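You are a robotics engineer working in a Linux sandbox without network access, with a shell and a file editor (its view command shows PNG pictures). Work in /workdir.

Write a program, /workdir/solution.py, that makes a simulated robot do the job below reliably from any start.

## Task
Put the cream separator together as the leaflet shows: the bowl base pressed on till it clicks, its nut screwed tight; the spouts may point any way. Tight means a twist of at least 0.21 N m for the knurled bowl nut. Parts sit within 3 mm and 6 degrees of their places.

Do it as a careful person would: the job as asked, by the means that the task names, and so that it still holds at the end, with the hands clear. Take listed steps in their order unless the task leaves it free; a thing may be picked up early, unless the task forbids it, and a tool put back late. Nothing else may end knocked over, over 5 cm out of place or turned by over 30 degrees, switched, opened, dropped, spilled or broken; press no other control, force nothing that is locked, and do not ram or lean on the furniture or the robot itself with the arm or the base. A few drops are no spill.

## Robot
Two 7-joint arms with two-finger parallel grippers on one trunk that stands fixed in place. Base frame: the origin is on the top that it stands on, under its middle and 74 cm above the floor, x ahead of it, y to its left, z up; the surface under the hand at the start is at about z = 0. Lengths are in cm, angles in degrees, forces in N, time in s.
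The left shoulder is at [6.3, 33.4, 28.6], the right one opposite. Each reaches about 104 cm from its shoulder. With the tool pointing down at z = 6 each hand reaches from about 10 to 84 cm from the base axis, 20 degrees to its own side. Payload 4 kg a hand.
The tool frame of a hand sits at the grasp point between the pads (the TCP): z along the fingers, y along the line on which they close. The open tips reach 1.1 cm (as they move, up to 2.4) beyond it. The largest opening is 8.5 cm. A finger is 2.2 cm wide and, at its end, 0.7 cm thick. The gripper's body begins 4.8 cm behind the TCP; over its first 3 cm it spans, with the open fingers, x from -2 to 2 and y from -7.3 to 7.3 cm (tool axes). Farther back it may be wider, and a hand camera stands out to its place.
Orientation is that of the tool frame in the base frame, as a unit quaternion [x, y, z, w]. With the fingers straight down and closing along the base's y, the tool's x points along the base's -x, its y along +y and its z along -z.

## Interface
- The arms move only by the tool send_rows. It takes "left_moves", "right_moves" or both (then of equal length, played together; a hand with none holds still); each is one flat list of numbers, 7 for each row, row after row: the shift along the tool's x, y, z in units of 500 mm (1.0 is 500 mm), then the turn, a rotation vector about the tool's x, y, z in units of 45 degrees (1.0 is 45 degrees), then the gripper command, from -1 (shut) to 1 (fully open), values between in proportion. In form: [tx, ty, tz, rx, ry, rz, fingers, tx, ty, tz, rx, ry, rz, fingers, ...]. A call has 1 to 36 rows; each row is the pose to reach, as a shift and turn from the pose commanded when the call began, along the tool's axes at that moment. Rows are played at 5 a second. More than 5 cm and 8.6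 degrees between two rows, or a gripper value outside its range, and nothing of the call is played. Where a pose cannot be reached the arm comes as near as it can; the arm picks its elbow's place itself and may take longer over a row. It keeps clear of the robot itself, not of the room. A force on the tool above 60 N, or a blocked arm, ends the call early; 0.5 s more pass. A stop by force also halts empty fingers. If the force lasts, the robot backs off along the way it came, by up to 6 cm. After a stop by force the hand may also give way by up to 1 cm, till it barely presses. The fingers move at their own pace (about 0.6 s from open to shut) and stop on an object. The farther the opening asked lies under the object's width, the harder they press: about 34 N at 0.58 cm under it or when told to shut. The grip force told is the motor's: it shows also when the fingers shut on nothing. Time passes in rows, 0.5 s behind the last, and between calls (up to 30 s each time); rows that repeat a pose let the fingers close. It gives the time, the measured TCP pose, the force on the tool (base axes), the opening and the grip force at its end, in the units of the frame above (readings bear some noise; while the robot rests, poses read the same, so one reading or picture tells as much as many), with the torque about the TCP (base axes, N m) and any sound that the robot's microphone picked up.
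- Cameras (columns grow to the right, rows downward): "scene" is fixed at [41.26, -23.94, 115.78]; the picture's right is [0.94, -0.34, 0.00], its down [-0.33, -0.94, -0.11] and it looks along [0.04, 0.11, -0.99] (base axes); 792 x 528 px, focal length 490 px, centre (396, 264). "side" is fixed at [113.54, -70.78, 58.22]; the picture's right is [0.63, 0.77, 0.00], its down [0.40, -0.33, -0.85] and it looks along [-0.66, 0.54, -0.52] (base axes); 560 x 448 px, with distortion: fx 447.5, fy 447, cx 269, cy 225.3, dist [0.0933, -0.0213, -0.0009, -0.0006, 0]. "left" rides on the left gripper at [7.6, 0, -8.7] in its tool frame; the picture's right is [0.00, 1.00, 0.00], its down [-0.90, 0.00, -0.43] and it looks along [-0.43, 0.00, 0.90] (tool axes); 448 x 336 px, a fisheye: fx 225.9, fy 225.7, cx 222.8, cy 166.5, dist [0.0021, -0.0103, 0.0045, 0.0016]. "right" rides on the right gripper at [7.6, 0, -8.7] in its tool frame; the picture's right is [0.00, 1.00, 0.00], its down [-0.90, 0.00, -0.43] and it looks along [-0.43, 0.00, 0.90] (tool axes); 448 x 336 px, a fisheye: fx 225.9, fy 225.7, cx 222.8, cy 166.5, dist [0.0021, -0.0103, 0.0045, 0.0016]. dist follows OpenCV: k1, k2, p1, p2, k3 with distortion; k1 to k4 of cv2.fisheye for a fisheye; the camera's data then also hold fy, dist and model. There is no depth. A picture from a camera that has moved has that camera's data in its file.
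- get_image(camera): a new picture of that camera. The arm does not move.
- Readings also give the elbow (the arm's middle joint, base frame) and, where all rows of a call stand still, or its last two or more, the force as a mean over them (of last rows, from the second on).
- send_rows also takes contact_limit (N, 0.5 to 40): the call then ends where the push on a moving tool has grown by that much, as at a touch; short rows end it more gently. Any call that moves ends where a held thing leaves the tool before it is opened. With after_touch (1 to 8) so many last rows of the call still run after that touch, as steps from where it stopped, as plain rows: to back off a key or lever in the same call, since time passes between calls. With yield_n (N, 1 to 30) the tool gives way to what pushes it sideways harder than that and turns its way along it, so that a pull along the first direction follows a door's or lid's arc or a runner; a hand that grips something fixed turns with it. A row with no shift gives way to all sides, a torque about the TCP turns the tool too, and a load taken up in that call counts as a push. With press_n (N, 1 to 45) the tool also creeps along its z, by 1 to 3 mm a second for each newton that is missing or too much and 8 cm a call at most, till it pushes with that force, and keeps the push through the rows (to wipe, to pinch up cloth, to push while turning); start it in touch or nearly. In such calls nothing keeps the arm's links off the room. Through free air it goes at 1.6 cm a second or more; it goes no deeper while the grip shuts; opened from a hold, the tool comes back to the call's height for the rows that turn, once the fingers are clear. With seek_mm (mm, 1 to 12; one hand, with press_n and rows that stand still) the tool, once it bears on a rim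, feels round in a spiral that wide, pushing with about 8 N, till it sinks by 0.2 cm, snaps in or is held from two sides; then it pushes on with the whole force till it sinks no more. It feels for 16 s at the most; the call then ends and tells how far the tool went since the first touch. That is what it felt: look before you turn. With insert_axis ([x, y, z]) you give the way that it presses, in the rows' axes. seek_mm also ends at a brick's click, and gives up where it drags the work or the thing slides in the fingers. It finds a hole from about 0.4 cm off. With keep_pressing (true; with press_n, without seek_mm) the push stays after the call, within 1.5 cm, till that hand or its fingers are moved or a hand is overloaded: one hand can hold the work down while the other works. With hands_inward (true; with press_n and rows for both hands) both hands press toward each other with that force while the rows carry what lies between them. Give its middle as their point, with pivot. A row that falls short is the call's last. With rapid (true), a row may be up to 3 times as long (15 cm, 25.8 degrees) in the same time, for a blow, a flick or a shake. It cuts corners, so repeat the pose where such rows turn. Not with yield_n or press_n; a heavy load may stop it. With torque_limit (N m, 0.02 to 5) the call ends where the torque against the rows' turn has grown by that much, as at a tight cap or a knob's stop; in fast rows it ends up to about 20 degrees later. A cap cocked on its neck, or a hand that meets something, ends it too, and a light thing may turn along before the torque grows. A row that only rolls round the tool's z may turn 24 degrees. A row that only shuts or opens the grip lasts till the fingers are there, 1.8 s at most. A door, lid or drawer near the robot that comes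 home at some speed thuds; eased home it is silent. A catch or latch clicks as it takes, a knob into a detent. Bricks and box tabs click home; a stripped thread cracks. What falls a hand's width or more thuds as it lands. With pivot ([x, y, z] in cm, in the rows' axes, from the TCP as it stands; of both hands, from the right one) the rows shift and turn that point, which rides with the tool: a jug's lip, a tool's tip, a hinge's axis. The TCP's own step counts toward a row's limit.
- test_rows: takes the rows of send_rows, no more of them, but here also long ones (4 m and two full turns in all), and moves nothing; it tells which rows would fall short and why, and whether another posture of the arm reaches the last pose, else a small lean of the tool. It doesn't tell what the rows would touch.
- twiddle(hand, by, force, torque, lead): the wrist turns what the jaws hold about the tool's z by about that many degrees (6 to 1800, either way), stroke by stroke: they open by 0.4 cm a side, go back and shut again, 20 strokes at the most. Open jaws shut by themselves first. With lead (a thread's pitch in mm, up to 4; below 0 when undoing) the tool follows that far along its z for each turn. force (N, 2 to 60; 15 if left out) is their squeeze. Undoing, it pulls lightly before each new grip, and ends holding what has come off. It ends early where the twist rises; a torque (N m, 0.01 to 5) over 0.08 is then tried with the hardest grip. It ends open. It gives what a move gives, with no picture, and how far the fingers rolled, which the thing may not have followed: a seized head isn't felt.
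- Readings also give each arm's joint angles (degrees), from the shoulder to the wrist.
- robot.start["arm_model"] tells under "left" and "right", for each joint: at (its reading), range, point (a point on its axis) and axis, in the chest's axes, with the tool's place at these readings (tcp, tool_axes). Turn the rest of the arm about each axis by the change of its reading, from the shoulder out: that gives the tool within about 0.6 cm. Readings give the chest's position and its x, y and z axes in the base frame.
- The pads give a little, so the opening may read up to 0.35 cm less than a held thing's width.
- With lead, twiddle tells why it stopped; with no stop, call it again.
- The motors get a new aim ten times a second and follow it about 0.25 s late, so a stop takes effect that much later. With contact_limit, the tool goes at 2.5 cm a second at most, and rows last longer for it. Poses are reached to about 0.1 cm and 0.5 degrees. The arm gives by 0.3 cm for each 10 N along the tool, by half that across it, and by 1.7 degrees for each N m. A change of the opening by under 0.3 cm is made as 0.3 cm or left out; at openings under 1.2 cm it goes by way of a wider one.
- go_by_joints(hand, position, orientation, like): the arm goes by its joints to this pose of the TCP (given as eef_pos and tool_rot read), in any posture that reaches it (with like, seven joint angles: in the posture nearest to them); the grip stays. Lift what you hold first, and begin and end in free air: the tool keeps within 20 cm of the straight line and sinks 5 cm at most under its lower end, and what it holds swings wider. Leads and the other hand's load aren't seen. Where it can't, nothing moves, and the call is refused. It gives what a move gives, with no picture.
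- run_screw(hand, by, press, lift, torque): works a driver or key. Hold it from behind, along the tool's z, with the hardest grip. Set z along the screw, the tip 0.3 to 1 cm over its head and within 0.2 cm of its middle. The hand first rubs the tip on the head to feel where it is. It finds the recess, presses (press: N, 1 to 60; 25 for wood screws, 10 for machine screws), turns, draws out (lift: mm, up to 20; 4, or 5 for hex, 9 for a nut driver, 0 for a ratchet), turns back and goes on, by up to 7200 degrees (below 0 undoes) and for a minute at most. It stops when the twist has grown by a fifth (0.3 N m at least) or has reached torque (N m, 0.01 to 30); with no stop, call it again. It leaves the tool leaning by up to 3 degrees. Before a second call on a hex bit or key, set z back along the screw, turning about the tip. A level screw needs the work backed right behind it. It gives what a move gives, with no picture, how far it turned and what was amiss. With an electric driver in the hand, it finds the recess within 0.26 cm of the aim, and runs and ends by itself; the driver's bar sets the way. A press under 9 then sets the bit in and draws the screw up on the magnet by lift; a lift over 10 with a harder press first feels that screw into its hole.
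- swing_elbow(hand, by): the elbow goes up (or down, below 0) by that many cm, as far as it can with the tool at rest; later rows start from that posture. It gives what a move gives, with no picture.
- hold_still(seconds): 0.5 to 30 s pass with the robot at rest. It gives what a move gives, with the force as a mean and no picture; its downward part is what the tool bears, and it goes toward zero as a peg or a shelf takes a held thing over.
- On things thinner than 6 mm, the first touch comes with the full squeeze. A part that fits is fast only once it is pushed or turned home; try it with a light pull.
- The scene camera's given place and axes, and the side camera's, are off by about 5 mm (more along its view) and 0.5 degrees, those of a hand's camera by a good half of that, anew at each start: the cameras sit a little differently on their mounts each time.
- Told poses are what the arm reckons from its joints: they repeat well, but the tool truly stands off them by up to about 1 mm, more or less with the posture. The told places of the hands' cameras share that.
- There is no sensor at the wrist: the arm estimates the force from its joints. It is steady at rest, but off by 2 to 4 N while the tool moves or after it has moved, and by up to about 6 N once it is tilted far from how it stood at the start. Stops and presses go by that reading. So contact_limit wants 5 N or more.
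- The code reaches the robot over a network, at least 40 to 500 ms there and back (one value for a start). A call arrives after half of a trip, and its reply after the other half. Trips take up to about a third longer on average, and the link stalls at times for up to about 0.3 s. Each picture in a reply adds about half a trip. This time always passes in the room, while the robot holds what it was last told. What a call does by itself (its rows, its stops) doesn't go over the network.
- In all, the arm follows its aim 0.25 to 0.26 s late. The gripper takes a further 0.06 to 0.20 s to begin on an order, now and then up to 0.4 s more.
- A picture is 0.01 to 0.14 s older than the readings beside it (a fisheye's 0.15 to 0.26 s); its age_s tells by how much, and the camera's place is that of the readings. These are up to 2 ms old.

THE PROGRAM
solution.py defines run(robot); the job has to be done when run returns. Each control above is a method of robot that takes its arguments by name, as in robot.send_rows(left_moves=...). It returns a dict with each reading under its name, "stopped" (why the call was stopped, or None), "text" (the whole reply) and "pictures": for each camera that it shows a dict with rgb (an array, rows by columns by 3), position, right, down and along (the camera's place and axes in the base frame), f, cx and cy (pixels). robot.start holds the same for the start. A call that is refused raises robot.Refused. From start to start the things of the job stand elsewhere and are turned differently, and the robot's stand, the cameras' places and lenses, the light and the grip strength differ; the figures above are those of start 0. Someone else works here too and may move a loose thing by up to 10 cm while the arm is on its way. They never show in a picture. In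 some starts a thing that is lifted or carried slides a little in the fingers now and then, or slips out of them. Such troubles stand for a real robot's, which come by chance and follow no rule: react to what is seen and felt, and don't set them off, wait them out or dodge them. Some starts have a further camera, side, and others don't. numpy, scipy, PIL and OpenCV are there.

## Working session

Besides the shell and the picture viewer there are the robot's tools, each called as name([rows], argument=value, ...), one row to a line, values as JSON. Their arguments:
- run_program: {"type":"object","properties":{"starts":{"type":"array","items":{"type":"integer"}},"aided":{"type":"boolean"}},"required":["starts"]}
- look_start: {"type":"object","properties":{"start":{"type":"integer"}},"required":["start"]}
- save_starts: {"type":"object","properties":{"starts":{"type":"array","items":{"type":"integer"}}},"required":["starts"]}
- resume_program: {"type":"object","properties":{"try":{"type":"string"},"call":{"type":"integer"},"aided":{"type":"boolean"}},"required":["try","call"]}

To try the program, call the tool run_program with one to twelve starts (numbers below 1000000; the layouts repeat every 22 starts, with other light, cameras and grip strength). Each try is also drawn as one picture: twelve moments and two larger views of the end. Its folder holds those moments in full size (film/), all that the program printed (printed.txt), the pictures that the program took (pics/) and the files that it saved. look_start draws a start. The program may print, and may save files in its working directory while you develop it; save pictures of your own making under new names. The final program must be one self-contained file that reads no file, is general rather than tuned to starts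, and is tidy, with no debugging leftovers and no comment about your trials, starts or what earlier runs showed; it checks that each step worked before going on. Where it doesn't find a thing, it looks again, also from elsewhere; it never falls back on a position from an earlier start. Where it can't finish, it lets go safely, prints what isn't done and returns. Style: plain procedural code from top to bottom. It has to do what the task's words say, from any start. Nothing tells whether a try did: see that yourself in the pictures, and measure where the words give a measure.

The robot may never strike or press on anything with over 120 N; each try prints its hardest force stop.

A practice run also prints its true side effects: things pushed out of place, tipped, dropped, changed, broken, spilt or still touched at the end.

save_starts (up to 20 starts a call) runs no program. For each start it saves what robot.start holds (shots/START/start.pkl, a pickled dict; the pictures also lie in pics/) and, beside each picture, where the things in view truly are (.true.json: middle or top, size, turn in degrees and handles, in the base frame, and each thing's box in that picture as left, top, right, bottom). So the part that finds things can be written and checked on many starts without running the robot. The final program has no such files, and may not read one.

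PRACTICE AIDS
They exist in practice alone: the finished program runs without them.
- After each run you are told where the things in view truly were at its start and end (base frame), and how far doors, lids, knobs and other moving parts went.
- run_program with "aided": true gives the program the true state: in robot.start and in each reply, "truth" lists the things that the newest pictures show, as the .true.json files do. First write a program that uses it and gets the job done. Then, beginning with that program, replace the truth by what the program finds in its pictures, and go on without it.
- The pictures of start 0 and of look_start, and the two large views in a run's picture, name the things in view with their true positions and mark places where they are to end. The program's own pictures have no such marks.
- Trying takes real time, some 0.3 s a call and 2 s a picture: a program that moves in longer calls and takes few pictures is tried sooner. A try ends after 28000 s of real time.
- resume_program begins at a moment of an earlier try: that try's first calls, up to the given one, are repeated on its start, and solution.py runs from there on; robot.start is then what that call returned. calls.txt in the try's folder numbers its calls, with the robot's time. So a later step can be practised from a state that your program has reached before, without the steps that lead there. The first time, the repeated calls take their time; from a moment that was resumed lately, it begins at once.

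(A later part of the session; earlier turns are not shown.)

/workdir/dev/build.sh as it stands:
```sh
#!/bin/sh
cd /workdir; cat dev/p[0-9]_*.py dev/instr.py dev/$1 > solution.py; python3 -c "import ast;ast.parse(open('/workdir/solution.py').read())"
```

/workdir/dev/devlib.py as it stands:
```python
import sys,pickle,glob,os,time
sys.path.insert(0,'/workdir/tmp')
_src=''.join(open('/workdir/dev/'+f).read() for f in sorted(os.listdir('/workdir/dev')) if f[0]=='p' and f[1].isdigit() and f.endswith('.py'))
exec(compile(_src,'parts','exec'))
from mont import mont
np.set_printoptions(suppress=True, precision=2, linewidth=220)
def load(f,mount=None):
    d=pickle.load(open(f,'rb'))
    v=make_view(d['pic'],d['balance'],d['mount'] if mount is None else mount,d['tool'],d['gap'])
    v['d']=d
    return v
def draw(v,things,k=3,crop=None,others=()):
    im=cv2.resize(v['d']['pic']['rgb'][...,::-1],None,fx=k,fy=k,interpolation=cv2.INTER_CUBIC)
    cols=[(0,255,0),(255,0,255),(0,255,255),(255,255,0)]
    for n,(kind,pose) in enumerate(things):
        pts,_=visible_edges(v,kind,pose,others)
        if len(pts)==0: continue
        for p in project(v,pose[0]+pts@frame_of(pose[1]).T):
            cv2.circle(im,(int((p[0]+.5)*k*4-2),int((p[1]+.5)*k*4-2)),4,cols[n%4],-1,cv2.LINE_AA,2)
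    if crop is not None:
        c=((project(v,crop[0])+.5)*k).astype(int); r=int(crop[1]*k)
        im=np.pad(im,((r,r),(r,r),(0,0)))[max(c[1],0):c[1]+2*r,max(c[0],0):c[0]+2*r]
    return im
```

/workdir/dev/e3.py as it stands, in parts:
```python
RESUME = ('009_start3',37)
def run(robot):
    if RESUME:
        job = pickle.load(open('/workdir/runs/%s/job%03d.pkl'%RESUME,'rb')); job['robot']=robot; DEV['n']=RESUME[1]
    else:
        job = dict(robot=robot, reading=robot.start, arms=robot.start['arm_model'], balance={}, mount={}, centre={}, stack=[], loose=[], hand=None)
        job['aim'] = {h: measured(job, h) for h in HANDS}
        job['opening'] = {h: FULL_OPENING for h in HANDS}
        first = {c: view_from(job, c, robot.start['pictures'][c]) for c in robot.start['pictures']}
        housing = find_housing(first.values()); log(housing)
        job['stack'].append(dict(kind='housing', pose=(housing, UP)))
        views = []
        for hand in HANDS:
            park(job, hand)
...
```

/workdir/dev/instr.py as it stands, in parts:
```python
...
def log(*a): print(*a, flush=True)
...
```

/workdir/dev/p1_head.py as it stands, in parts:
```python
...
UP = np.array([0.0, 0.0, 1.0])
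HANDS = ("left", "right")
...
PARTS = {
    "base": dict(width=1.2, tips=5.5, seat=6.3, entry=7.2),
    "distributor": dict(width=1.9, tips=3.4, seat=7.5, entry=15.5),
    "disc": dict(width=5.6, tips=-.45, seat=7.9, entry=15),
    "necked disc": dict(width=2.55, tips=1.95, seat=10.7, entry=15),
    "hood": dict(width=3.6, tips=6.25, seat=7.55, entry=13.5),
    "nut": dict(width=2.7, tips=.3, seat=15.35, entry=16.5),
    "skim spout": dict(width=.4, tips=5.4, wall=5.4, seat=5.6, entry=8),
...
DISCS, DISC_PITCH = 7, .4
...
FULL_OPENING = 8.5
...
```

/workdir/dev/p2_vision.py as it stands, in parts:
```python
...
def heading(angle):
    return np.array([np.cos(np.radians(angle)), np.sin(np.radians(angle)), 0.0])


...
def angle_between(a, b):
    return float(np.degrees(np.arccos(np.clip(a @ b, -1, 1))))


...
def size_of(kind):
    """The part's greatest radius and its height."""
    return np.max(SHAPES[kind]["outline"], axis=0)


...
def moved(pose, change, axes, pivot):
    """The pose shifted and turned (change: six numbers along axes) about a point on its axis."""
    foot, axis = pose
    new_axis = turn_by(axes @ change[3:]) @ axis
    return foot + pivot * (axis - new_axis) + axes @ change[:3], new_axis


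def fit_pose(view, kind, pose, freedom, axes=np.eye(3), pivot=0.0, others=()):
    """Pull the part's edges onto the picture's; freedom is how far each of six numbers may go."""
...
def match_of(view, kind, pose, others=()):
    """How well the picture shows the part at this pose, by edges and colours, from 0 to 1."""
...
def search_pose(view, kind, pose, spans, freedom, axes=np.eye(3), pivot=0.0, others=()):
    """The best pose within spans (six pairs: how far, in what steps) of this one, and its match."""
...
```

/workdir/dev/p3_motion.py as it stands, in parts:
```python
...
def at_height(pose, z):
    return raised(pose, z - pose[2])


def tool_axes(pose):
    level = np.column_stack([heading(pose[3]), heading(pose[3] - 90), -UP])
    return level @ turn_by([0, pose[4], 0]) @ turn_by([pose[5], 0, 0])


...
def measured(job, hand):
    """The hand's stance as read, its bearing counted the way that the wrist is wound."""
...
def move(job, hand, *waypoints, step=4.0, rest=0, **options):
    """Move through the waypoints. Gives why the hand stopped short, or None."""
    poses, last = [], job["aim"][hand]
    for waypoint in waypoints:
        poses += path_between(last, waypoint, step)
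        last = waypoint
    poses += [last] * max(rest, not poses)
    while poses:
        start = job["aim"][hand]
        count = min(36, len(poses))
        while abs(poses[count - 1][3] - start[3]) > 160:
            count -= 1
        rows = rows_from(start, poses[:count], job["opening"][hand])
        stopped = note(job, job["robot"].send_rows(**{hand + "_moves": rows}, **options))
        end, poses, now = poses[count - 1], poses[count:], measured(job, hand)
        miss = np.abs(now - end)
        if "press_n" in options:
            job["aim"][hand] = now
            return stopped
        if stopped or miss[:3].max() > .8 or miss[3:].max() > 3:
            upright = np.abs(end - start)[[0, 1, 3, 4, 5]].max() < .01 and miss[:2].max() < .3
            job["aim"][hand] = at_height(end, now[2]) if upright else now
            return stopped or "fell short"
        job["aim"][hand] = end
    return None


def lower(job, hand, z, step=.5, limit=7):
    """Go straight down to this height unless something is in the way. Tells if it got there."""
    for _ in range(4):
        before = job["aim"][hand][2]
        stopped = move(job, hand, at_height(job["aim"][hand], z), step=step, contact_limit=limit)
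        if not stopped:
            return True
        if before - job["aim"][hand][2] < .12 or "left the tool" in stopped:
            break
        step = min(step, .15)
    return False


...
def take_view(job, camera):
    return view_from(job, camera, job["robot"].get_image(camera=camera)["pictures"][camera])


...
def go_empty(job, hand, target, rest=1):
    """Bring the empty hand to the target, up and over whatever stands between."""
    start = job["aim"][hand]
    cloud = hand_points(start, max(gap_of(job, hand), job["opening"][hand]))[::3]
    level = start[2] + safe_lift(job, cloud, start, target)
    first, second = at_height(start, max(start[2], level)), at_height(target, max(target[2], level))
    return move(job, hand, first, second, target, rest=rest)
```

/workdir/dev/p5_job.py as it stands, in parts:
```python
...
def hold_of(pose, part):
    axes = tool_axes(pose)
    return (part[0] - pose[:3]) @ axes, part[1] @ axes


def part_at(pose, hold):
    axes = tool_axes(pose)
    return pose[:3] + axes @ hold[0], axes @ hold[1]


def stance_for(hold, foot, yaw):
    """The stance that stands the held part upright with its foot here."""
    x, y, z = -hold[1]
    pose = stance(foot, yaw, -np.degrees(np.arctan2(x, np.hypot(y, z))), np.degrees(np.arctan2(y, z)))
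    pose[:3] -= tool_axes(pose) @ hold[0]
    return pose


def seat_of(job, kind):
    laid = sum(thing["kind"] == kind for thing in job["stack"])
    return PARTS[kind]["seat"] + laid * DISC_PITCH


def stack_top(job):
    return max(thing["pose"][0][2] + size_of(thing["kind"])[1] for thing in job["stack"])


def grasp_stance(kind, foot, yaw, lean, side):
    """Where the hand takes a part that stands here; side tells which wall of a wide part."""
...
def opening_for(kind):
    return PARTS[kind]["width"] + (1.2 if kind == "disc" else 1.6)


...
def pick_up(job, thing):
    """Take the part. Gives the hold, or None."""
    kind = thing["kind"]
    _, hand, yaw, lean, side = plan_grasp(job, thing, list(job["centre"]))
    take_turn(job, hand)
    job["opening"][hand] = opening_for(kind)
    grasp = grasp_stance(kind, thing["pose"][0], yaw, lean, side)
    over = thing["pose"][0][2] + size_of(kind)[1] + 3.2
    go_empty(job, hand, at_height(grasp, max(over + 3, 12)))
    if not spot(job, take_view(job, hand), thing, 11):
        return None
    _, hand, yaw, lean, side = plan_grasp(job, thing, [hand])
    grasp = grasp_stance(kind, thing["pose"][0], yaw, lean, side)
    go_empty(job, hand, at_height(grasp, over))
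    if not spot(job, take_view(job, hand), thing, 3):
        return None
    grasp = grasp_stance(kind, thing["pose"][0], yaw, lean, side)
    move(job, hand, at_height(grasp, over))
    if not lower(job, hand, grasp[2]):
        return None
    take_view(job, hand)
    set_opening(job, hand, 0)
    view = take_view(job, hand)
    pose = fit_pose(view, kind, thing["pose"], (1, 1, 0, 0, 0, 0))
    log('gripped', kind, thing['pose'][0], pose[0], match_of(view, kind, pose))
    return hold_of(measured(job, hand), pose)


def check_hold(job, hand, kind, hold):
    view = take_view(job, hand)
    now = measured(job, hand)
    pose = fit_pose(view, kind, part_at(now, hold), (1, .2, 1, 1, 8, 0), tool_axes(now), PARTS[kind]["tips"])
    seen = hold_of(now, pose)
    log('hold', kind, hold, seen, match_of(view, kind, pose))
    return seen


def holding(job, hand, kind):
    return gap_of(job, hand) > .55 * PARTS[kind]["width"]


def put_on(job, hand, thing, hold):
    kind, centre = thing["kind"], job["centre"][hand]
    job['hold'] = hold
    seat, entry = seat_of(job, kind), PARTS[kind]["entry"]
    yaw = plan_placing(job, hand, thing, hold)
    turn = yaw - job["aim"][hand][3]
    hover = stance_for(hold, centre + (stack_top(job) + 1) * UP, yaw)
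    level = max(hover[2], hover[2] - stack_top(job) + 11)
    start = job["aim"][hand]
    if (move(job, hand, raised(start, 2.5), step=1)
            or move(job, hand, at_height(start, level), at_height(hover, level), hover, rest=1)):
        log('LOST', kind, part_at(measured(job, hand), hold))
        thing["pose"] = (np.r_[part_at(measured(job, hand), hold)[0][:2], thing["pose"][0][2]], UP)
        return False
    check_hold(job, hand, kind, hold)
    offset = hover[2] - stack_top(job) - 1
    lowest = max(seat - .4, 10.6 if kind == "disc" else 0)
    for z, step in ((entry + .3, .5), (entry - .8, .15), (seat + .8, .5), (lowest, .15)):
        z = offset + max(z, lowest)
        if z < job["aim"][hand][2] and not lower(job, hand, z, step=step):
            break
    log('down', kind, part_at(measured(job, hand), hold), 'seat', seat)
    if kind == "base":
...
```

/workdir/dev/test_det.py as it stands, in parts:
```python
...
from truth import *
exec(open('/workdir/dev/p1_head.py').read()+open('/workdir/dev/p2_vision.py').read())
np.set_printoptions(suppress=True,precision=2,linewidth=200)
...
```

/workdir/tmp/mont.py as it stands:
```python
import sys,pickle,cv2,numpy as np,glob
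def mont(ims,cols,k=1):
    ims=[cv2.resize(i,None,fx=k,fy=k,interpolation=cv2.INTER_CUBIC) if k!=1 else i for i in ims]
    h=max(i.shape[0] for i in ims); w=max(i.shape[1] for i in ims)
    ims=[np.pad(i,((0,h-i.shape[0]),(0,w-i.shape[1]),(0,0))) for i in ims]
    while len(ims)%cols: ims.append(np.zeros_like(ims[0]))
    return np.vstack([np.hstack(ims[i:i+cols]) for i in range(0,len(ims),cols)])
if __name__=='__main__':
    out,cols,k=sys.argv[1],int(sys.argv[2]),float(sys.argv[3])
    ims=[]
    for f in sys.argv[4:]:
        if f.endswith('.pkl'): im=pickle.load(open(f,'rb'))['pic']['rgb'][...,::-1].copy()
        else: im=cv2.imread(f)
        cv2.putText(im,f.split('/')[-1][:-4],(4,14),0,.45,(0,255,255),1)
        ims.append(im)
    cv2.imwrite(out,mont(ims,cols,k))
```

```bash
cd /workdir; cat runs/010_start3/printed.txt | cut -c1-220 | head -75; grep -E "^(down|placed|gripped|hold|LOST)" runs/010_start3/printed.txt | tail -42
```

```text
== checkpoint 37 ['housing']
  #38 t=73.6 r [32.32  5.54 16.4  56.21  0.26 -0.01] F [-1.2, -0.2, -1.3] T [-0.03, -0.31, 0.03] gap 2.84 0.1 
  #40 t=75.3 r [32.23  5.54 13.4  56.21 -0.1   0.05] F [1.1, -0.3, 1.2] T [-0.09, 0.07, -0.04] gap 2.84 0.1 
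  #42 t=76.6 r [32.23  5.54 13.41 56.21 -0.1   0.05] F [1.1, -0.3, 1.3] T [-0.08, 0.07, -0.03] gap 2.84 0.1 
  #43 t=79.7 r [32.24  5.5   7.84 56.21 -0.1   0.05] F [0.4, 0.1, 0.8] T [-0.03, -0.09, 0.0] gap 2.84 0.2 
  #45 t=81.6 r [32.27  5.52  7.89 56.21 -0.1   0.05] F [0.6, -0.2, 0.6] T [0.01, -0.13, -0.03] gap 1.4 33.7 
gripped base [32.31  5.51  0.  ] [32.3   5.52  0.  ] 0.9374723860082076
  #47 t=83.4 r [32.32  5.55 10.41 56.21 -0.1   0.05] F [1.1, 0.0, -4.5] T [-0.02, 0.11, -0.11] gap 1.4 34.2 
  #48 t=85.2 r [34.42  9.09 19.84 56.21 -0.2   0.11] F [0.9, 0.3, 0.4] T [-0.16, 0.02, 0.08] gap 0.0 24.1 ['stopped in row 6 (right hand): the held thing left the tool; the commanded pose is now the measured one']
LOST base (array([34.43,  9.08, 11.95]), array([0., 0., 1.]))
  #49 t=86.5 r [34.44  9.08 16.39 56.21 -0.1   0.05] F [0.7, -0.8, 0.2] T [0.06, 0.04, 0.08] gap 2.8 0.1 
  #51 t=88.4 r [32.37  5.48 13.39 56.21 -0.    0.  ] F [-0.6, 2.0, -1.0] T [-0.34, -0.18, 0.04] gap 2.8 0.0 
  #53 t=89.7 r [32.36  5.51 13.37 56.21 -0.1   0.05] F [-0.5, 2.1, -1.1] T [-0.35, -0.15, 0.04] gap 2.8 0.0 
  #54 t=92.8 r [32.34  5.49  7.9  56.21 -0.1   0.05] F [-1.3, 0.4, 1.5] T [-0.16, -0.26, 0.0] gap 2.8 0.1 
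  #56 t=94.6 r [32.32  5.49  7.89 56.21 -0.1   0.05] F [-1.3, 0.6, 2.3] T [-0.16, -0.22, 0.01] gap 1.4 33.5 
gripped base [32.34  5.54  0.  ] [32.34  5.5   0.  ] 0.9451633609247472
  #58 t=97.2 r [32.32  5.53 10.41 56.21 -0.1   0.05] F [-0.9, 0.2, -2.3] T [-0.17, -0.12, -0.03] gap 1.36 33.6 
  #59 t=100.3 r [41.05 20.02 16.65 56.87 -0.1   0.05] F [0.2, -1.2, 5.7] T [0.1, 0.09, -0.14] gap 1.36 33.8 ['heard: snap']
hold base (array([0.03, 0.02, 7.89]), array([-0., -0., -1.])) (array([-0.05,  0.03,  8.13]), array([ 0.07, -0.  , -1.  ])) 0.44741278441763604
  #61 t=102.0 r [41.05 20.02 16.65 56.82 -0.1   0.05] F [0.9, -0.5, -0.9] T [0.12, 0.06, -0.08] gap 1.36 33.9 ['stopped in row 2 (right hand): touch']
down base (array([41.07, 20.03,  8.76]), array([ 0., -0.,  1.])) seat 6.3
  #62 t=105.7 r [41.18 20.23 15.26 56.72  0.77 -0.02] F [-1.0, -3.3, 25.7] T [-0.2, 0.11, -0.03] gap 1.36 33.7 
pressed base (array([41.27, 20.34,  7.37]), array([-0.01, -0.01,  1.  ])) seat 6.3
hold base (array([0.03, 0.02, 7.89]), array([-0., -0., -1.])) (array([-0.41, -0.01,  8.76]), array([ 0.02,  0.  , -1.  ])) 0.8921423689103658
  #64 t=108.5 r [41.16 20.24 15.12 56.72  0.11  0.2 ] F [-0.8, -0.8, 0.2] T [0.0, -0.16, 0.02] gap 2.8 0.2 
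  #65 t=110.2 r [41.07 20.   17.86 56.72 -0.26  0.01] F [0.4, -0.3, -1.3] T [0.01, -0.02, 0.17] gap 2.8 0.1 
placed base [-0.    0.02  6.47] [ 0.01 -0.    1.  ] 0.8331629880107225
== checkpoint 66 ['base']
  #67 t=113.8 r [37.06 -4.78 12.55 43.32 -0.74 -0.32] F [0.7, 0.2, 0.4] T [0.01, 0.04, 0.09] gap 3.48 0.0 
  #69 t=115.3 r [36.97 -4.87  9.54 43.18 -0.74 -0.32] F [0.3, 0.3, 1.2] T [-0.16, -0.07, 0.09] gap 3.48 0.0 
  #71 t=116.6 r [36.99 -4.88  9.56 43.18 -0.74 -0.32] F [0.3, 0.3, 1.3] T [-0.16, -0.09, 0.07] gap 3.48 0.0 
  #72 t=118.9 r [36.98 -4.98  6.16 43.18 -0.74 -0.32] F [-0.9, -0.5, 0.4] T [0.02, -0.21, 0.04] gap 3.48 0.0 
  #74 t=120.7 r [36.99 -4.98  6.18 43.18 -0.74 -0.32] F [0.2, -1.8, 1.9] T [0.19, -0.23, -0.02] gap 1.92 34.0 
gripped distributor [37.13 -4.59  0.  ] [37.32 -4.74  0.  ] 0.7551912017278483
  #76 t=122.5 r [37.03 -4.96  8.64 43.18 -0.74 -0.32] F [-1.0, 1.1, -2.5] T [-0.26, -0.34, 0.02] gap 1.92 33.2 
  #77 t=126.0 r [40.62 19.53 23.68 56.97 -1.7  -0.25] F [0.1, -0.5, 0.1] T [0.02, -0.13, 0.05] gap 1.92 33.8 
hold distributor (array([0.48, 0.01, 6.17]), array([-0.01,  0.01, -1.  ])) (array([ 0.58, -0.01,  5.81]), array([ 0.01,  0.01, -1.  ])) 0.7463180541184979
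  #79 t=128.1 r [40.76 19.6  22.07 56.97 -1.13 -0.17] F [0.5, 3.3, 1.5] T [0.3, -0.39, 0.0] gap 1.92 33.8 
  #80 t=130.6 r [40.77 19.61 20.99 56.97 -1.13 -0.17] F [2.7, 4.8, 3.0] T [0.05, 0.04, -0.05] gap 1.92 34.1 
  #81 t=134.1 r [40.79 19.62 14.78 56.97 -1.19 -0.27] F [3.9, 5.5, 2.3] T [0.09, -0.22, 0.03] gap 1.92 34.1 
  #82 t=136.9 r [40.81 19.61 13.9  56.97 -1.13 -0.17] F [0.9, 1.6, 0.9] T [-0.19, -0.05, 0.02] gap 1.92 33.6 ['stopped in row 10 (right hand): touch']
  #83 t=138.8 r [40.81 19.62 13.9  56.97 -1.13 -0.17] F [0.4, 1.0, 1.1] T [-0.19, -0.05, 0.02] gap 1.92 34.1 ['stopped in row 6 (right hand): touch']
down distributor (array([41.03, 19.91,  7.72]), array([0.01, 0.  , 1.  ])) seat 7.5
hold distributor (array([0.48, 0.01, 6.17]), array([-0.01,  0.01, -1.  ])) (array([0.48, 0.  , 6.17]), array([-0.01,  0.  , -1.  ])) 0.6299400563358046
  #85 t=140.6 r [40.81 19.62 13.89 56.97 -1.13 -0.17] F [0.3, 0.9, 0.7] T [-0.18, -0.07, 0.02] gap 3.48 0.0 
  #86 t=142.5 r [40.84 19.67 19.98 56.97 -1.13 -0.17] F [1.5, -0.1, -0.9] T [-0.14, 0.15, -0.14] gap 3.48 0.2 
placed distributor [-0.02 -0.04  7.69] [0.01 0.02 1.  ] 0.6138180521773626
== checkpoint 87 ['distributor']
  #88 t=145.7 r [54.41  4.75 11.93 53.49 -0.36  0.05] F [0.7, -0.5, -0.2] T [0.09, 0.1, -0.1] gap 6.76 0.0 
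  #90 t=147.4 r [54.33  4.69  7.7  53.49 -0.41  0.21] F [-0.2, -0.2, 0.9] T [-0.04, -0.18, -0.16] gap 6.8 0.1 
  #92 t=148.7 r [54.33  4.7   7.71 53.49 -0.41  0.21] F [-0.2, -0.2, 1.1] T [-0.03, -0.17, -0.16] gap 6.76 0.0 
  #93 t=151.2 r [54.3   4.64  4.11 53.49 -0.36  0.05] F [0.2, -0.2, 0.7] T [0.02, 0.04, 0.02] gap 6.76 0.1 
  #95 t=153.5 r [54.3   4.65  4.15 53.49 -0.41  0.21] F [0.2, -0.2, 1.0] T [0.03, 0.07, 0.02] gap 5.56 33.9 
gripped disc [54.34  4.74  2.62] [54.34  4.69  2.62] 0.8182628309291223
  #97 t=155.3 r [54.29  4.71  6.65 53.49 -0.41  0.21] F [1.0, 0.2, -1.7] T [-0.1, 0.2, -0.11] gap 5.56 33.7 
  #98 t=158.6 r [41.03 19.94 18.99 56.72 -0.81  0.18] F [1.8, -1.9, -1.0] T [0.24, 0.26, -0.04] gap 5.56 33.8 
hold disc (array([0.07, 0.02, 1.53]), array([-0.01, -0.  , -1.  ])) (array([0.02, 0.04, 1.53]), array([-0.01, -0.01, -1.  ])) 0.8559509359373595
  #100 t=160.9 r [41.01 19.93 16.76 56.72 -0.81  0.18] F [-0.1, 0.3, 0.8] T [-0.16, -0.09, 0.05] gap 5.56 33.9 
  #101 t=163.3 r [41.02 19.88 15.68 56.72 -0.81  0.18] F [0.3, 0.0, 0.1] T [-0.09, -0.02, 0.03] gap 5.56 34.0 
  #102 t=165.9 r [41.02 19.91 12.1  56.72 -0.81  0.18] F [0.7, 0.5, 0.4] T [-0.09, 0.23, 0.0] gap 5.56 33.7 
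down disc (array([41.06, 19.94, 10.57]), array([0.  , 0.01, 1.  ])) seat 7.9
hold disc (array([0.07, 0.02, 1.53]), array([-0.01, -0.  , -1.  ])) (array([ 0.04, -0.01,  1.49]), array([-0.  , -0.01, -1.  ])) 0.5974328871634238
  #104 t=167.5 r [41.02 19.92 12.1  56.72 -0.81  0.18] F [1.1, 1.1, -0.6] T [-0.11, 0.26, 0.02] gap 6.84 0.1 
  #105 t=169.3 r [41.06 19.96 20.03 56.82 -0.66  0.23] F [1.2, -0.4, -0.2] T [0.09, 0.09, -0.11] gap 6.84 0.1 
placed disc [-0.01  0.05  8.07] [-0.    0.01  1.  ] 0.7086256723683493
== checkpoint 106 ['disc']
  #107 t=172.5 r [46.85 -2.74 12.04 52.46 -0.31  0.15] F [0.0, -0.5, 0.4] T [0.11, -0.03, 0.08] gap 6.84 0.1 
  #109 t=174.3 r [46.66 -2.82  7.82 52.46 -0.31  0.15] F [-1.1, 0.1, -0.1] T [-0.05, -0.1, 0.02] gap 6.84 0.0 
  #111 t=175.6 r [46.68 -2.82  7.85 52.46 -0.21  0.1 ] F [-1.1, 0.0, -0.1] T [-0.04, -0.1, 0.03] gap 6.84 0.1 
  #112 t=178.1 r [46.67 -2.87  4.18 52.46 -0.31  0.15] F [0.0, 1.6, 0.6] T [-0.33, -0.06, -0.08] gap 6.84 0.1 
  #114 t=180.2 r [46.72 -2.86  4.19 52.36 -0.31  0.15] F [-0.4, 0.5, -0.6] T [-0.08, -0.08, -0.12] gap 5.56 33.4 
gripped disc [46.73 -2.8   2.62] [46.75 -2.79  2.62] 0.7276527331478762
  #116 t=182.0 r [46.68 -2.82  6.68 52.31 -0.31  0.15] F [1.4, 0.5, -0.4] T [-0.14, 0.21, -0.09] gap 5.56 33.6 
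  #117 t=185.4 r [41.   19.87 19.   56.98 -0.6   0.33] F [-0.9, -1.4, 0.8] T [0.1, -0.23, 0.12] gap 5.56 33.7 
hold disc (array([ 0.08, -0.01,  1.57]), array([-0.01, -0.  , -1.  ])) (array([0.07, 0.03, 1.49]), array([-0.  , -0.02, -1.  ])) 0.8421564225024132
gripped distributor [37.13 -4.59  0.  ] [37.32 -4.74  0.  ] 0.7551912017278483
hold distributor (array([0.48, 0.01, 6.17]), array([-0.01,  0.01, -1.  ])) (array([ 0.58, -0.01,  5.81]), array([ 0.01,  0.01, -1.  ])) 0.7463180541184979
down distributor (array([41.03, 19.91,  7.72]), array([0.01, 0.  , 1.  ])) seat 7.5
hold distributor (array([0.48, 0.01, 6.17]), array([-0.01,  0.01, -1.  ])) (array([0.48, 0.  , 6.17]), array([-0.01,  0.  , -1.  ])) 0.6299400563358046
placed distributor [-0.02 -0.04  7.69] [0.01 0.02 1.  ] 0.6138180521773626
gripped disc [54.34  4.74  2.62] [54.34  4.69  2.62] 0.8182628309291223
hold disc (array([0.07, 0.02, 1.53]), array([-0.01, -0.  , -1.  ])) (array([0.02, 0.04, 1.53]), array([-0.01, -0.01, -1.  ])) 0.8559509359373595
down disc (array([41.06, 19.94, 10.57]), array([0.  , 0.01, 1.  ])) seat 7.9
hold disc (array([0.07, 0.02, 1.53]), array([-0.01, -0.  , -1.  ])) (array([ 0.04, -0.01,  1.49]), array([-0.  , -0.01, -1.  ])) 0.5974328871634238
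placed disc [-0.01  0.05  8.07] [-0.    0.01  1.  ] 0.7086256723683493
gripped disc [46.73 -2.8   2.62] [46.75 -2.79  2.62] 0.7276527331478762
hold disc (array([ 0.08, -0.01,  1.57]), array([-0.01, -0.  , -1.  ])) (array([0.07, 0.03, 1.49]), array([-0.  , -0.02, -1.  ])) 0.8421564225024132
down disc (array([41.07, 19.94, 10.57]), array([0.01, 0.01, 1.  ])) seat 8.3
hold disc (array([ 0.08, -0.01,  1.57]), array([-0.01, -0.  , -1.  ])) (array([ 0.09, -0.03,  1.45]), array([-0.  , -0.01, -1.  ])) 0.6243765905858429
placed disc [0.01 0.01 8.6 ] [-0.01  0.    1.  ] 0.6733090088790227
gripped disc [54.33 -2.79  2.62] [54.33 -2.77  2.62] 0.8335229365820193
hold disc (array([ 0.05, -0.02,  1.54]), array([-0.01, -0.  , -1.  ])) (array([-0.04,  0.03,  1.63]), array([ 0.01,  0.  , -1.  ])) 0.8731067104464466
down disc (array([41.  , 19.9 , 10.58]), array([0., 0., 1.])) seat 8.700000000000001
hold disc (array([ 0.05, -0.02,  1.54]), array([-0.01, -0.  , -1.  ])) (array([-0.02,  0.03,  1.59]), array([ 0.02, -0.  , -1.  ])) 0.5695007357479365
placed disc [ 0.04 -0.02  9.08] [-0.01 -0.    1.  ] 0.6918133857989125
gripped disc [ 46.71 -10.26   2.62] [ 46.73 -10.31   2.62] 0.8370388891492275
hold disc (array([-0.01, -0.03,  1.59]), array([-0., -0., -1.])) (array([-0.06, -0.01,  1.66]), array([ 0.  , -0.01, -1.  ])) 0.8773396703478296
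down disc (array([41.05, 19.91, 10.55]), array([0.01, 0.  , 1.  ])) seat 9.100000000000001
hold disc (array([-0.01, -0.03,  1.59]), array([-0., -0., -1.])) (array([-0.02, -0.01,  1.59]), array([ 0.  , -0.01, -1.  ])) 0.6405835264801378
placed disc [-0.01  0.02  9.45] [-0.03 -0.02  1.  ] 0.703288306162301
gripped disc [ 54.32 -10.3    2.62] [ 54.32 -10.3    2.62] 0.8047456222078916
hold disc (array([ 0.02, -0.02,  1.58]), array([-0.01, -0.  , -1.  ])) (array([ 0.03, -0.  ,  1.6 ]), array([ 0.  , -0.01, -1.  ])) 0.8798373989475031
down disc (array([41.06, 19.94, 10.53]), array([0., 0., 1.])) seat 9.5
hold disc (array([ 0.02, -0.02,  1.58]), array([-0.01, -0.  , -1.  ])) (array([ 0.06, -0.03,  1.53]), array([-0.01, -0.01, -1.  ])) 0.6478133634727821
placed disc [-0.02 -0.05  9.9 ] [-0.01  0.01  1.  ] 0.7145787441436598
gripped disc [ 46.71 -17.76   2.62] [ 46.73 -17.83   2.62] 0.8350205887042804
hold disc (array([ 0.01, -0.04,  1.65]), array([-0.01,  0.  , -1.  ])) (array([-0.03, -0.  ,  1.63]), array([ 0.  , -0.01, -1.  ])) 0.8808277268653875
down disc (array([41.05, 19.92, 10.56]), array([ 0.01, -0.  ,  1.  ])) seat 9.9
hold disc (array([ 0.01, -0.04,  1.65]), array([-0.01,  0.  , -1.  ])) (array([ 0.02, -0.01,  1.57]), array([-0., -0., -1.])) 0.6122785567196638
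placed disc [-0.02 -0.04 10.38] [-0.    0.01  1.  ] 0.767184504807429
gripped disc [ 54.35 -17.78   2.62] [ 54.32 -17.82   2.62] 0.8071160153029283
hold disc (array([-0.01, -0.03,  1.63]), array([-0.,  0., -1.])) (array([-0.05, -0.01,  1.59]), array([ 0., -0., -1.])) 0.8609123270516887
down disc (array([41.03, 19.95, 10.95]), array([ 0.01, -0.  ,  1.  ])) seat 10.3
hold disc (array([-0.01, -0.03,  1.63]), array([-0.,  0., -1.])) (array([0.01, 0.01, 1.57]), array([-0.01, -0.  , -1.  ])) 0.6482418089762221
placed disc [-0.03 -0.02 10.88] [-0.02  0.01  1.  ] 0.789991748461637
gripped necked disc [ 33.69 -12.67   0.  ] [ 33.8  -12.77   0.  ] 0.7824231956153219
LOST necked disc (array([34.7 , -9.09, 17.65]), array([0., 0., 1.]))
```

```bash
cd /workdir; ls runs/010_start3/*base* ; python3 - <<'E'
exec(open('/workdir/dev/devlib.py').read())
ims=[]
for n in ('057','060','063','066'):
    v=load(glob.glob('runs/010_start3/v%s*'%n)[0])
    im=cv2.resize(v['d']['pic']['rgb'][...,::-1],None,fx=3,fy=3,interpolation=cv2.INTER_CUBIC)
    ims.append(im[150:950,300:1050])
cv2.imwrite('tmp/m.png',mont(ims,2))
v=load(glob.glob('runs/010_start3/v060*')[0]); print(v['d']['truth'][:2])
E
```

```text
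runs/010_start3/v039_right_base.pkl
runs/010_start3/v041_right_base.pkl
runs/010_start3/v044_right_base.pkl
runs/010_start3/v046_right_base.pkl
runs/010_start3/v050_right_base.pkl
runs/010_start3/v052_right_base.pkl
runs/010_start3/v055_right_base.pkl
runs/010_start3/v057_right_base.pkl
runs/010_start3/v060_right_base.pkl
runs/010_start3/v063_right_base.pkl
runs/010_start3/v066_right_base.pkl
[{'name': 'bowl distributor', 'centre': [37.1, -4.6, 3.0], 'size': [5.2, 4.9, 6.0], 'yaw': 80.0, 'tilt': 0, 'foot_top_z': [0.0, 6.0]}, {'name': 'bowl disc', 'centre': [54.3, -17.8, 3.5], 'size': [5.6, 5.6, 1.9], 'yaw': 90.0, 'tilt': 0, 'foot_top_z': [2.6, 4.5]}]
```

View /workdir/tmp/m.png

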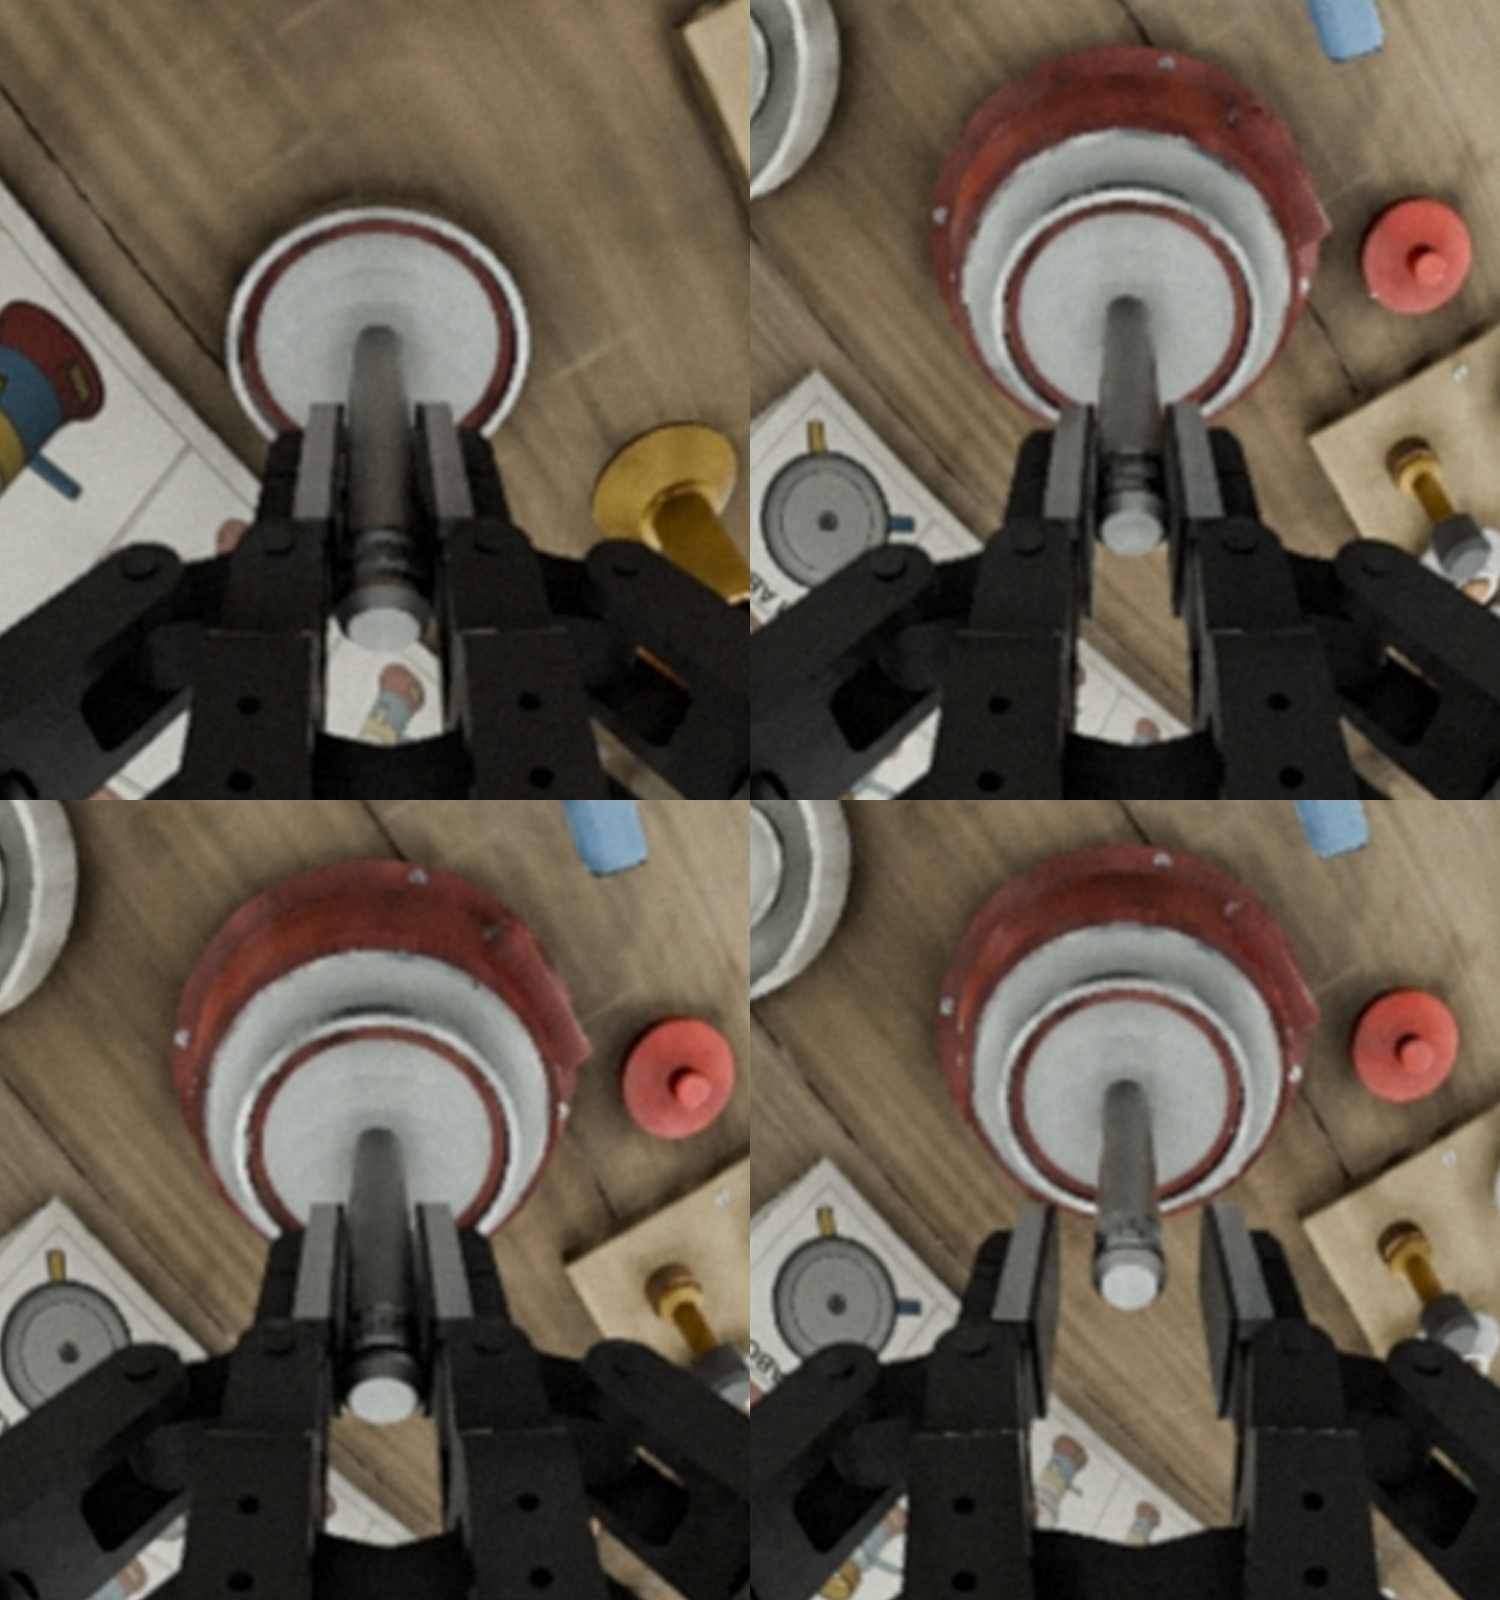

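```bash
cd /workdir; python3 - <<'E'
p=open('dev/p3_motion.py').read()
a=p.index('        end, poses, now = poses[count - 1]'); b=p.index('def lower')
p=p[:a]+'''        end, poses, now = poses[count - 1], poses[count:], measured(job, hand)
        miss = np.abs(now - end)
        if stopped or "press_n" in options or miss[:3].max() > .8 or miss[3:].max() > 3:
            plumb = np.abs(end - start)[[0, 1, 3, 4, 5]].max() < .01 and "seek_mm" not in options
            job["aim"][hand] = at_height(end, now[2]) if plumb and miss[:2].max() < .5 else now
            return stopped or (None if "press_n" in options else "fell short")
        if "contact_limit" in options or np.linalg.norm((end - start)[:3]) < 2:
            job["aim"][hand] = end
        else:
            job["aim"][hand] = end + (now - end) * np.where(miss > (.15, .15, .15, .6, .6, .6), 1, .25)
    return None


'''+p[b:]
open('dev/p3_motion.py','w').write(p)

p=open('dev/p5_job.py').read()
a=p.index('def check_hold'); b=p.index('def holding')
p=p[:a]+'''def check_hold(job, hand, kind, hold):
    """Look how the part lies in the fingers now, as it may have slid. Gives the hold and its match."""
    view, now, part = take_view(job, hand), measured(job, hand), PARTS[kind]
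    axes, expected = tool_axes(now), part_at(now, hold)
    freedom = (1, .2, 1, 3 if "wall" in part else 1, 8, 0)
    pivot = min(part["tips"] + 1, size_of(kind)[1]) if kind != "disc" else .2
    pose = fit_pose(view, kind, expected, freedom, axes, pivot)
    match = match_of(view, kind, pose)
    if match < .8:
        slack = np.clip(size_of(kind)[1] - part["tips"], 1, 3.6)
        middle = moved(expected, np.array([0, 0, slack / 2 - .3, 0, 0, 0]), axes, pivot)
        spans = [(.9, .1), (0, 1), (slack / 2 + .4, .15), (0, 1), (21, 3), (0, 1)]
        other, other_match = search_pose(view, kind, middle, spans, freedom, axes, pivot)
        if other_match > match + .03:
            pose, match = other, other_match
    log('hold', kind, hold, hold_of(now, pose), match)
    shift = (pose[0] - expected[0]) @ axes
    if match < .45 or (np.abs(shift) < (.13, .1, .25)).all() and angle_between(pose[1], expected[1]) < 1.8:
        return hold, match
    return hold_of(now, pose), match


'''+p[b:]
p=p.replace('''    hover = stance_for(hold, centre + (stack_top(job) + 1) * UP, yaw)
    level = max(hover[2], hover[2] - stack_top(job) + 11)
''','''    hover = stance_for(hold, centre + (stack_top(job) + 1.5) * UP, yaw)
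    level = max(hover[2], hover[2] - stack_top(job) + 11)
''')
p=p.replace('''    check_hold(job, hand, kind, hold)
    offset = hover[2] - stack_top(job) - 1
''','''    hold, _ = check_hold(job, hand, kind, hold)
    hover = stance_for(hold, centre + (stack_top(job) + .8) * UP, yaw)
    move(job, hand, hover, step=.5)
    offset = hover[2] - stack_top(job) - .8
''')
p=p.replace('''    over = thing["pose"][0][2] + size_of(kind)[1] + 3.2
    go_empty(job, hand, at_height(grasp, max(over + 3, 12)))
''','''    over = thing["pose"][0][2] + size_of(kind)[1] + 3.2
    first = at_height(grasp, max(over + 3, 12))
    if thing.pop("dropped", False):
        job["opening"][hand] = FULL_OPENING
        first = at_height(grasp_stance(kind, thing["pose"][0] - 4 * heading(yaw), yaw, lean, side), 20)
    go_empty(job, hand, first)
    job["opening"][hand] = opening_for(kind)
''')
p=p.replace('''thing["pose"][0][2]], UP)
        return False''','''thing["pose"][0][2]], UP)
        thing["dropped"] = True
        return False''')
p=p.replace("return PARTS[kind][\"seat\"] + laid * DISC_PITCH","return PARTS[kind][\"seat\"] + laid * DISC_PITCH")
open('dev/p5_job.py','w').write(p)
p=open('dev/p1_head.py').read()
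p=p.replace('seat=6.3, entry=7.2','seat=6.45, entry=7.2').replace('seat=7.5, entry=15.5','seat=7.7, entry=15.5').replace('seat=7.9, entry=15','seat=7.95, entry=15').replace('seat=10.7','seat=11.4').replace('seat=7.55','seat=7.7').replace('7, .4','7, .5').replace('seat=15.35','seat=15.5')
open('dev/p1_head.py','w').write(p)
e=open('dev/e3.py').read()
e=e.replace("RESUME = ('009_start3',37)","RESUME = ('010_start3',222)").replace('STOP=11','STOP=12')
e=e.replace("DEV['n']=RESUME[1]\n","DEV['n']=RESUME[1]\n        job['aim']={h:measured(job,h) for h in HANDS}\n")
open('dev/e3.py','w').write(e)
E
dev/build.sh e3.py; tail -30 runs/010_start3/calls.txt | head -30; head -5 runs/010_start3/calls.txt
```

```text
206 314.4 s get_image
207 315.5 s send_rows
208 318.0 s send_rows
209 318.2 s get_image
210 319.8 s send_rows
211 320.0 s get_image
212 321.6 s send_rows
213 325.9 s send_rows
214 326.1 s get_image
215 328.1 s send_rows
216 330.7 s send_rows
217 332.9 s send_rows
218 334.6 s send_rows
219 334.9 s get_image
220 336.9 s send_rows
221 338.8 s send_rows
222 339.0 s get_image
223 342.4 s send_rows
224 342.6 s get_image
225 344.2 s send_rows
226 344.4 s get_image
227 345.4 s send_rows
228 347.3 s send_rows
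229 347.5 s get_image
230 349.1 s send_rows
231 349.2 s get_image
232 350.9 s send_rows
233 352.9 s send_rows
234 354.6 s send_rows
235 354.8 s get_image
1 6.6 s send_rows
2 11.6 s send_rows
3 13.9 s send_rows
4 14.1 s get_image
5 17.6 s send_rows
```

resume_program(try="010_start3", call=222, aided=true)

```text
start 3: the program ran to its end; ended at 417 s after 50 calls; force stops 0; side effects: none; picture: runs/011_start3/film.png
truly, at the start (base frame, cm): bowl distributor middle [37.1, -4.6, 3.0], turned 80.0 degrees; bowl disc middle [54.3, -17.8, 3.5], turned 90.0 degrees; bowl disc middle [54.3, -10.3, 3.5], turned 90.0 degrees; bowl disc middle [54.3, -2.8, 3.5], turned 90.0 degrees; bowl disc middle [54.3, 4.7, 3.5], turned 90.0 degrees; bowl disc middle [46.7, -17.8, 3.5], turned 90.0 degrees; bowl disc middle [46.7, -10.3, 3.5], turned 90.0 degrees; bowl disc middle [46.7, -2.8, 3.5], turned 90.0 degrees; necked disc middle [33.7, -12.7, 1.7], turned 93.0 degrees; bowl hood middle [32.1, -25.7, 3.9], turned 58.0 degrees; skim milk spout middle [52.9, 31.0, 3.7], turned -102.0 degrees; cream spout middle [46.4, 56.4, 2.4], turned -67.0 degrees; float chamber middle [31.8, 35.8, 1.7], turned 58.0 degrees; milk float middle [50.8, 13.4, 1.2], turned 83.0 degrees; milk tank middle [26.7, 55.2, 3.6], turned 94.0 degrees; tap plug middle [46.7, 4.7, 5.1], turned 90.0 degrees
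truly, at the end (base frame, cm): bowl distributor middle [37.1, -4.6, 3.0], turned 80.0 degrees; bowl disc middle [54.3, -17.8, 3.5], turned 90.0 degrees; bowl disc middle [54.3, -10.3, 3.5], turned 90.0 degrees; bowl disc middle [54.3, -2.8, 3.5], turned 90.0 degrees; bowl disc middle [54.3, 4.7, 3.5], turned 90.0 degrees; bowl disc middle [46.7, -17.8, 3.5], turned 90.0 degrees; bowl disc middle [46.7, -10.3, 3.5], turned 90.0 degrees; bowl disc middle [46.7, -2.8, 3.5], turned 90.0 degrees; necked disc middle [41.1, 20.1, 9.5], turned 112.0 degrees; bowl hood middle [41.0, 20.0, 11.7], turned 93.0 degrees; skim milk spout middle [52.9, 31.0, 3.7], turned -102.0 degrees; cream spout middle [46.4, 56.4, 2.4], turned -67.0 degrees; float chamber middle [31.8, 35.8, 1.7], turned 58.0 degrees; milk float middle [50.8, 13.4, 1.2], turned 83.0 degrees; milk tank middle [26.7, 55.2, 3.6], turned 94.0 degrees; tap plug middle [48.2, 3.8, 5.2], turned 79.0 degrees
4] gap 3.52 33.0 
  #257 t=394.1 r [41.01 19.99 22.25 56.97 -0.1   0.05] F [-0.7, 0.5, -1.1] T [-0.19, -0.23, -0.01] gap 3.52 32.5 
  #258 t=396.6 r [41.02 20.03 21.09 56.97 -0.05 -0.1 ] F [0.3, -0.2, -0.5] T [-0.21, 0.03, -0.09] gap 3.52 32.9 
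  #259 t=399.3 r [41.12 20.01 16.91 56.97 -0.05 -0.1 ] F [1.3, -0.7, -0.4] T [-0.1, 0.25, -0.06] gap 3.52 32.6 
  #260 t=401.7 r [41.01 20.02 16.34 56.97 -0.05 -0.1 ] F [0.8, -0.5, 3.3] T [-0.05, 0.11, -0.06] gap 3.52 32.7 ['stopped in row 9 (right hand): touch']
  #261 t=403.7 r [41.03 20.04 16.34 56.97 -0.05 -0.1 ] F [0.8, 0.2, 4.0] T [-0.18, 0.16, -0.1] gap 3.52 32.5 ['stopped in row 5 (right hand): touch']
down hood (array([41.04, 19.99,  7.85]), array([-0.,  0.,  1.])) seat 7.7
hold hood (array([-0.03,  0.02,  8.49]), array([ 0.,  0., -1.])) (array([-0.02,  0.01,  9.15]), array([-0.05,  0.  , -1.  ])) 0.5295441200254292
  #263 t=405.6 r [41.03 20.04 16.33 56.97 -0.05 -0.1 ] F [1.1, 0.8, 3.3] T [-0.21, 0.14, -0.1] gap 5.24 0.1 
  #264 t=406.9 r [41.   19.98 20.01 56.97 -0.    0.  ] F [0.8, 1.1, 0.0] T [-0.28, -0.05, -0.02] gap 5.24 0.1 
placed hood [-0.08  0.17  7.75] [ 0.   -0.03  1.  ] 0.4558545454791865
== checkpoint 265 ['hood']
  #266 t=409.3 l [40.61 57.57 42.   35.02  0.25  0.04] F [0.3, -0.7, 0.9] T [0.05, 0.06, -0.04] gap 8.52 0.1 ['right hand out of reach, approached as far as the arm can: row 5 (row 5: joint 4, 6 at its end (1 is at the shoulder); short by 1.5 cm and 0.0 degrees)']
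  #267 t=413.0 l [ 57.31  17.49  14.85 -15.63  -0.13   0.1 ] F [1.0, 0.3, 0.9] T [0.03, 0.21, -0.05] gap 4.28 0.1 ['left hand out of reach, approached as far as the arm can: row 15 (row 15: the arm would meet the other arm; short by 3.5 cm and 3.0 degrees)']
  #269 t=414.3 l [ 57.28  17.38  14.63 -15.51  -0.14   0.21] F [1.2, 0.2, 0.4] T [0.06, 0.33, -0.05] gap 4.28 0.1 ['left hand out of reach, approached as far as the arm can: row 1 (row 1: the arm would meet the other arm; short by 1.7 cm and 1.0 degrees)']
  #271 t=415.6 l [ 57.29  17.39  14.67 -15.51  -0.14   0.21] F [1.3, 0.1, 0.5] T [0.03, 0.34, -0.07] gap 4.28 0.2 ['left hand out of reach, approached as far as the arm can: row 1 (row 1: the arm would meet the other arm; short by 1.9 cm and 1.0 degrees)']
  #272 t=416.6 l [ 57.39  17.38  14.58 -15.51  -0.14   0.21] F [0.7, -0.4, 0.8] T [0.09, 0.15, -0.04] gap 4.28 0.1 ['left hand out of reach, approached as far as the arm can: row 2 (row 2: the arm would meet the other arm; short by 0.6 cm and 0.0 degrees)']
no hold
```

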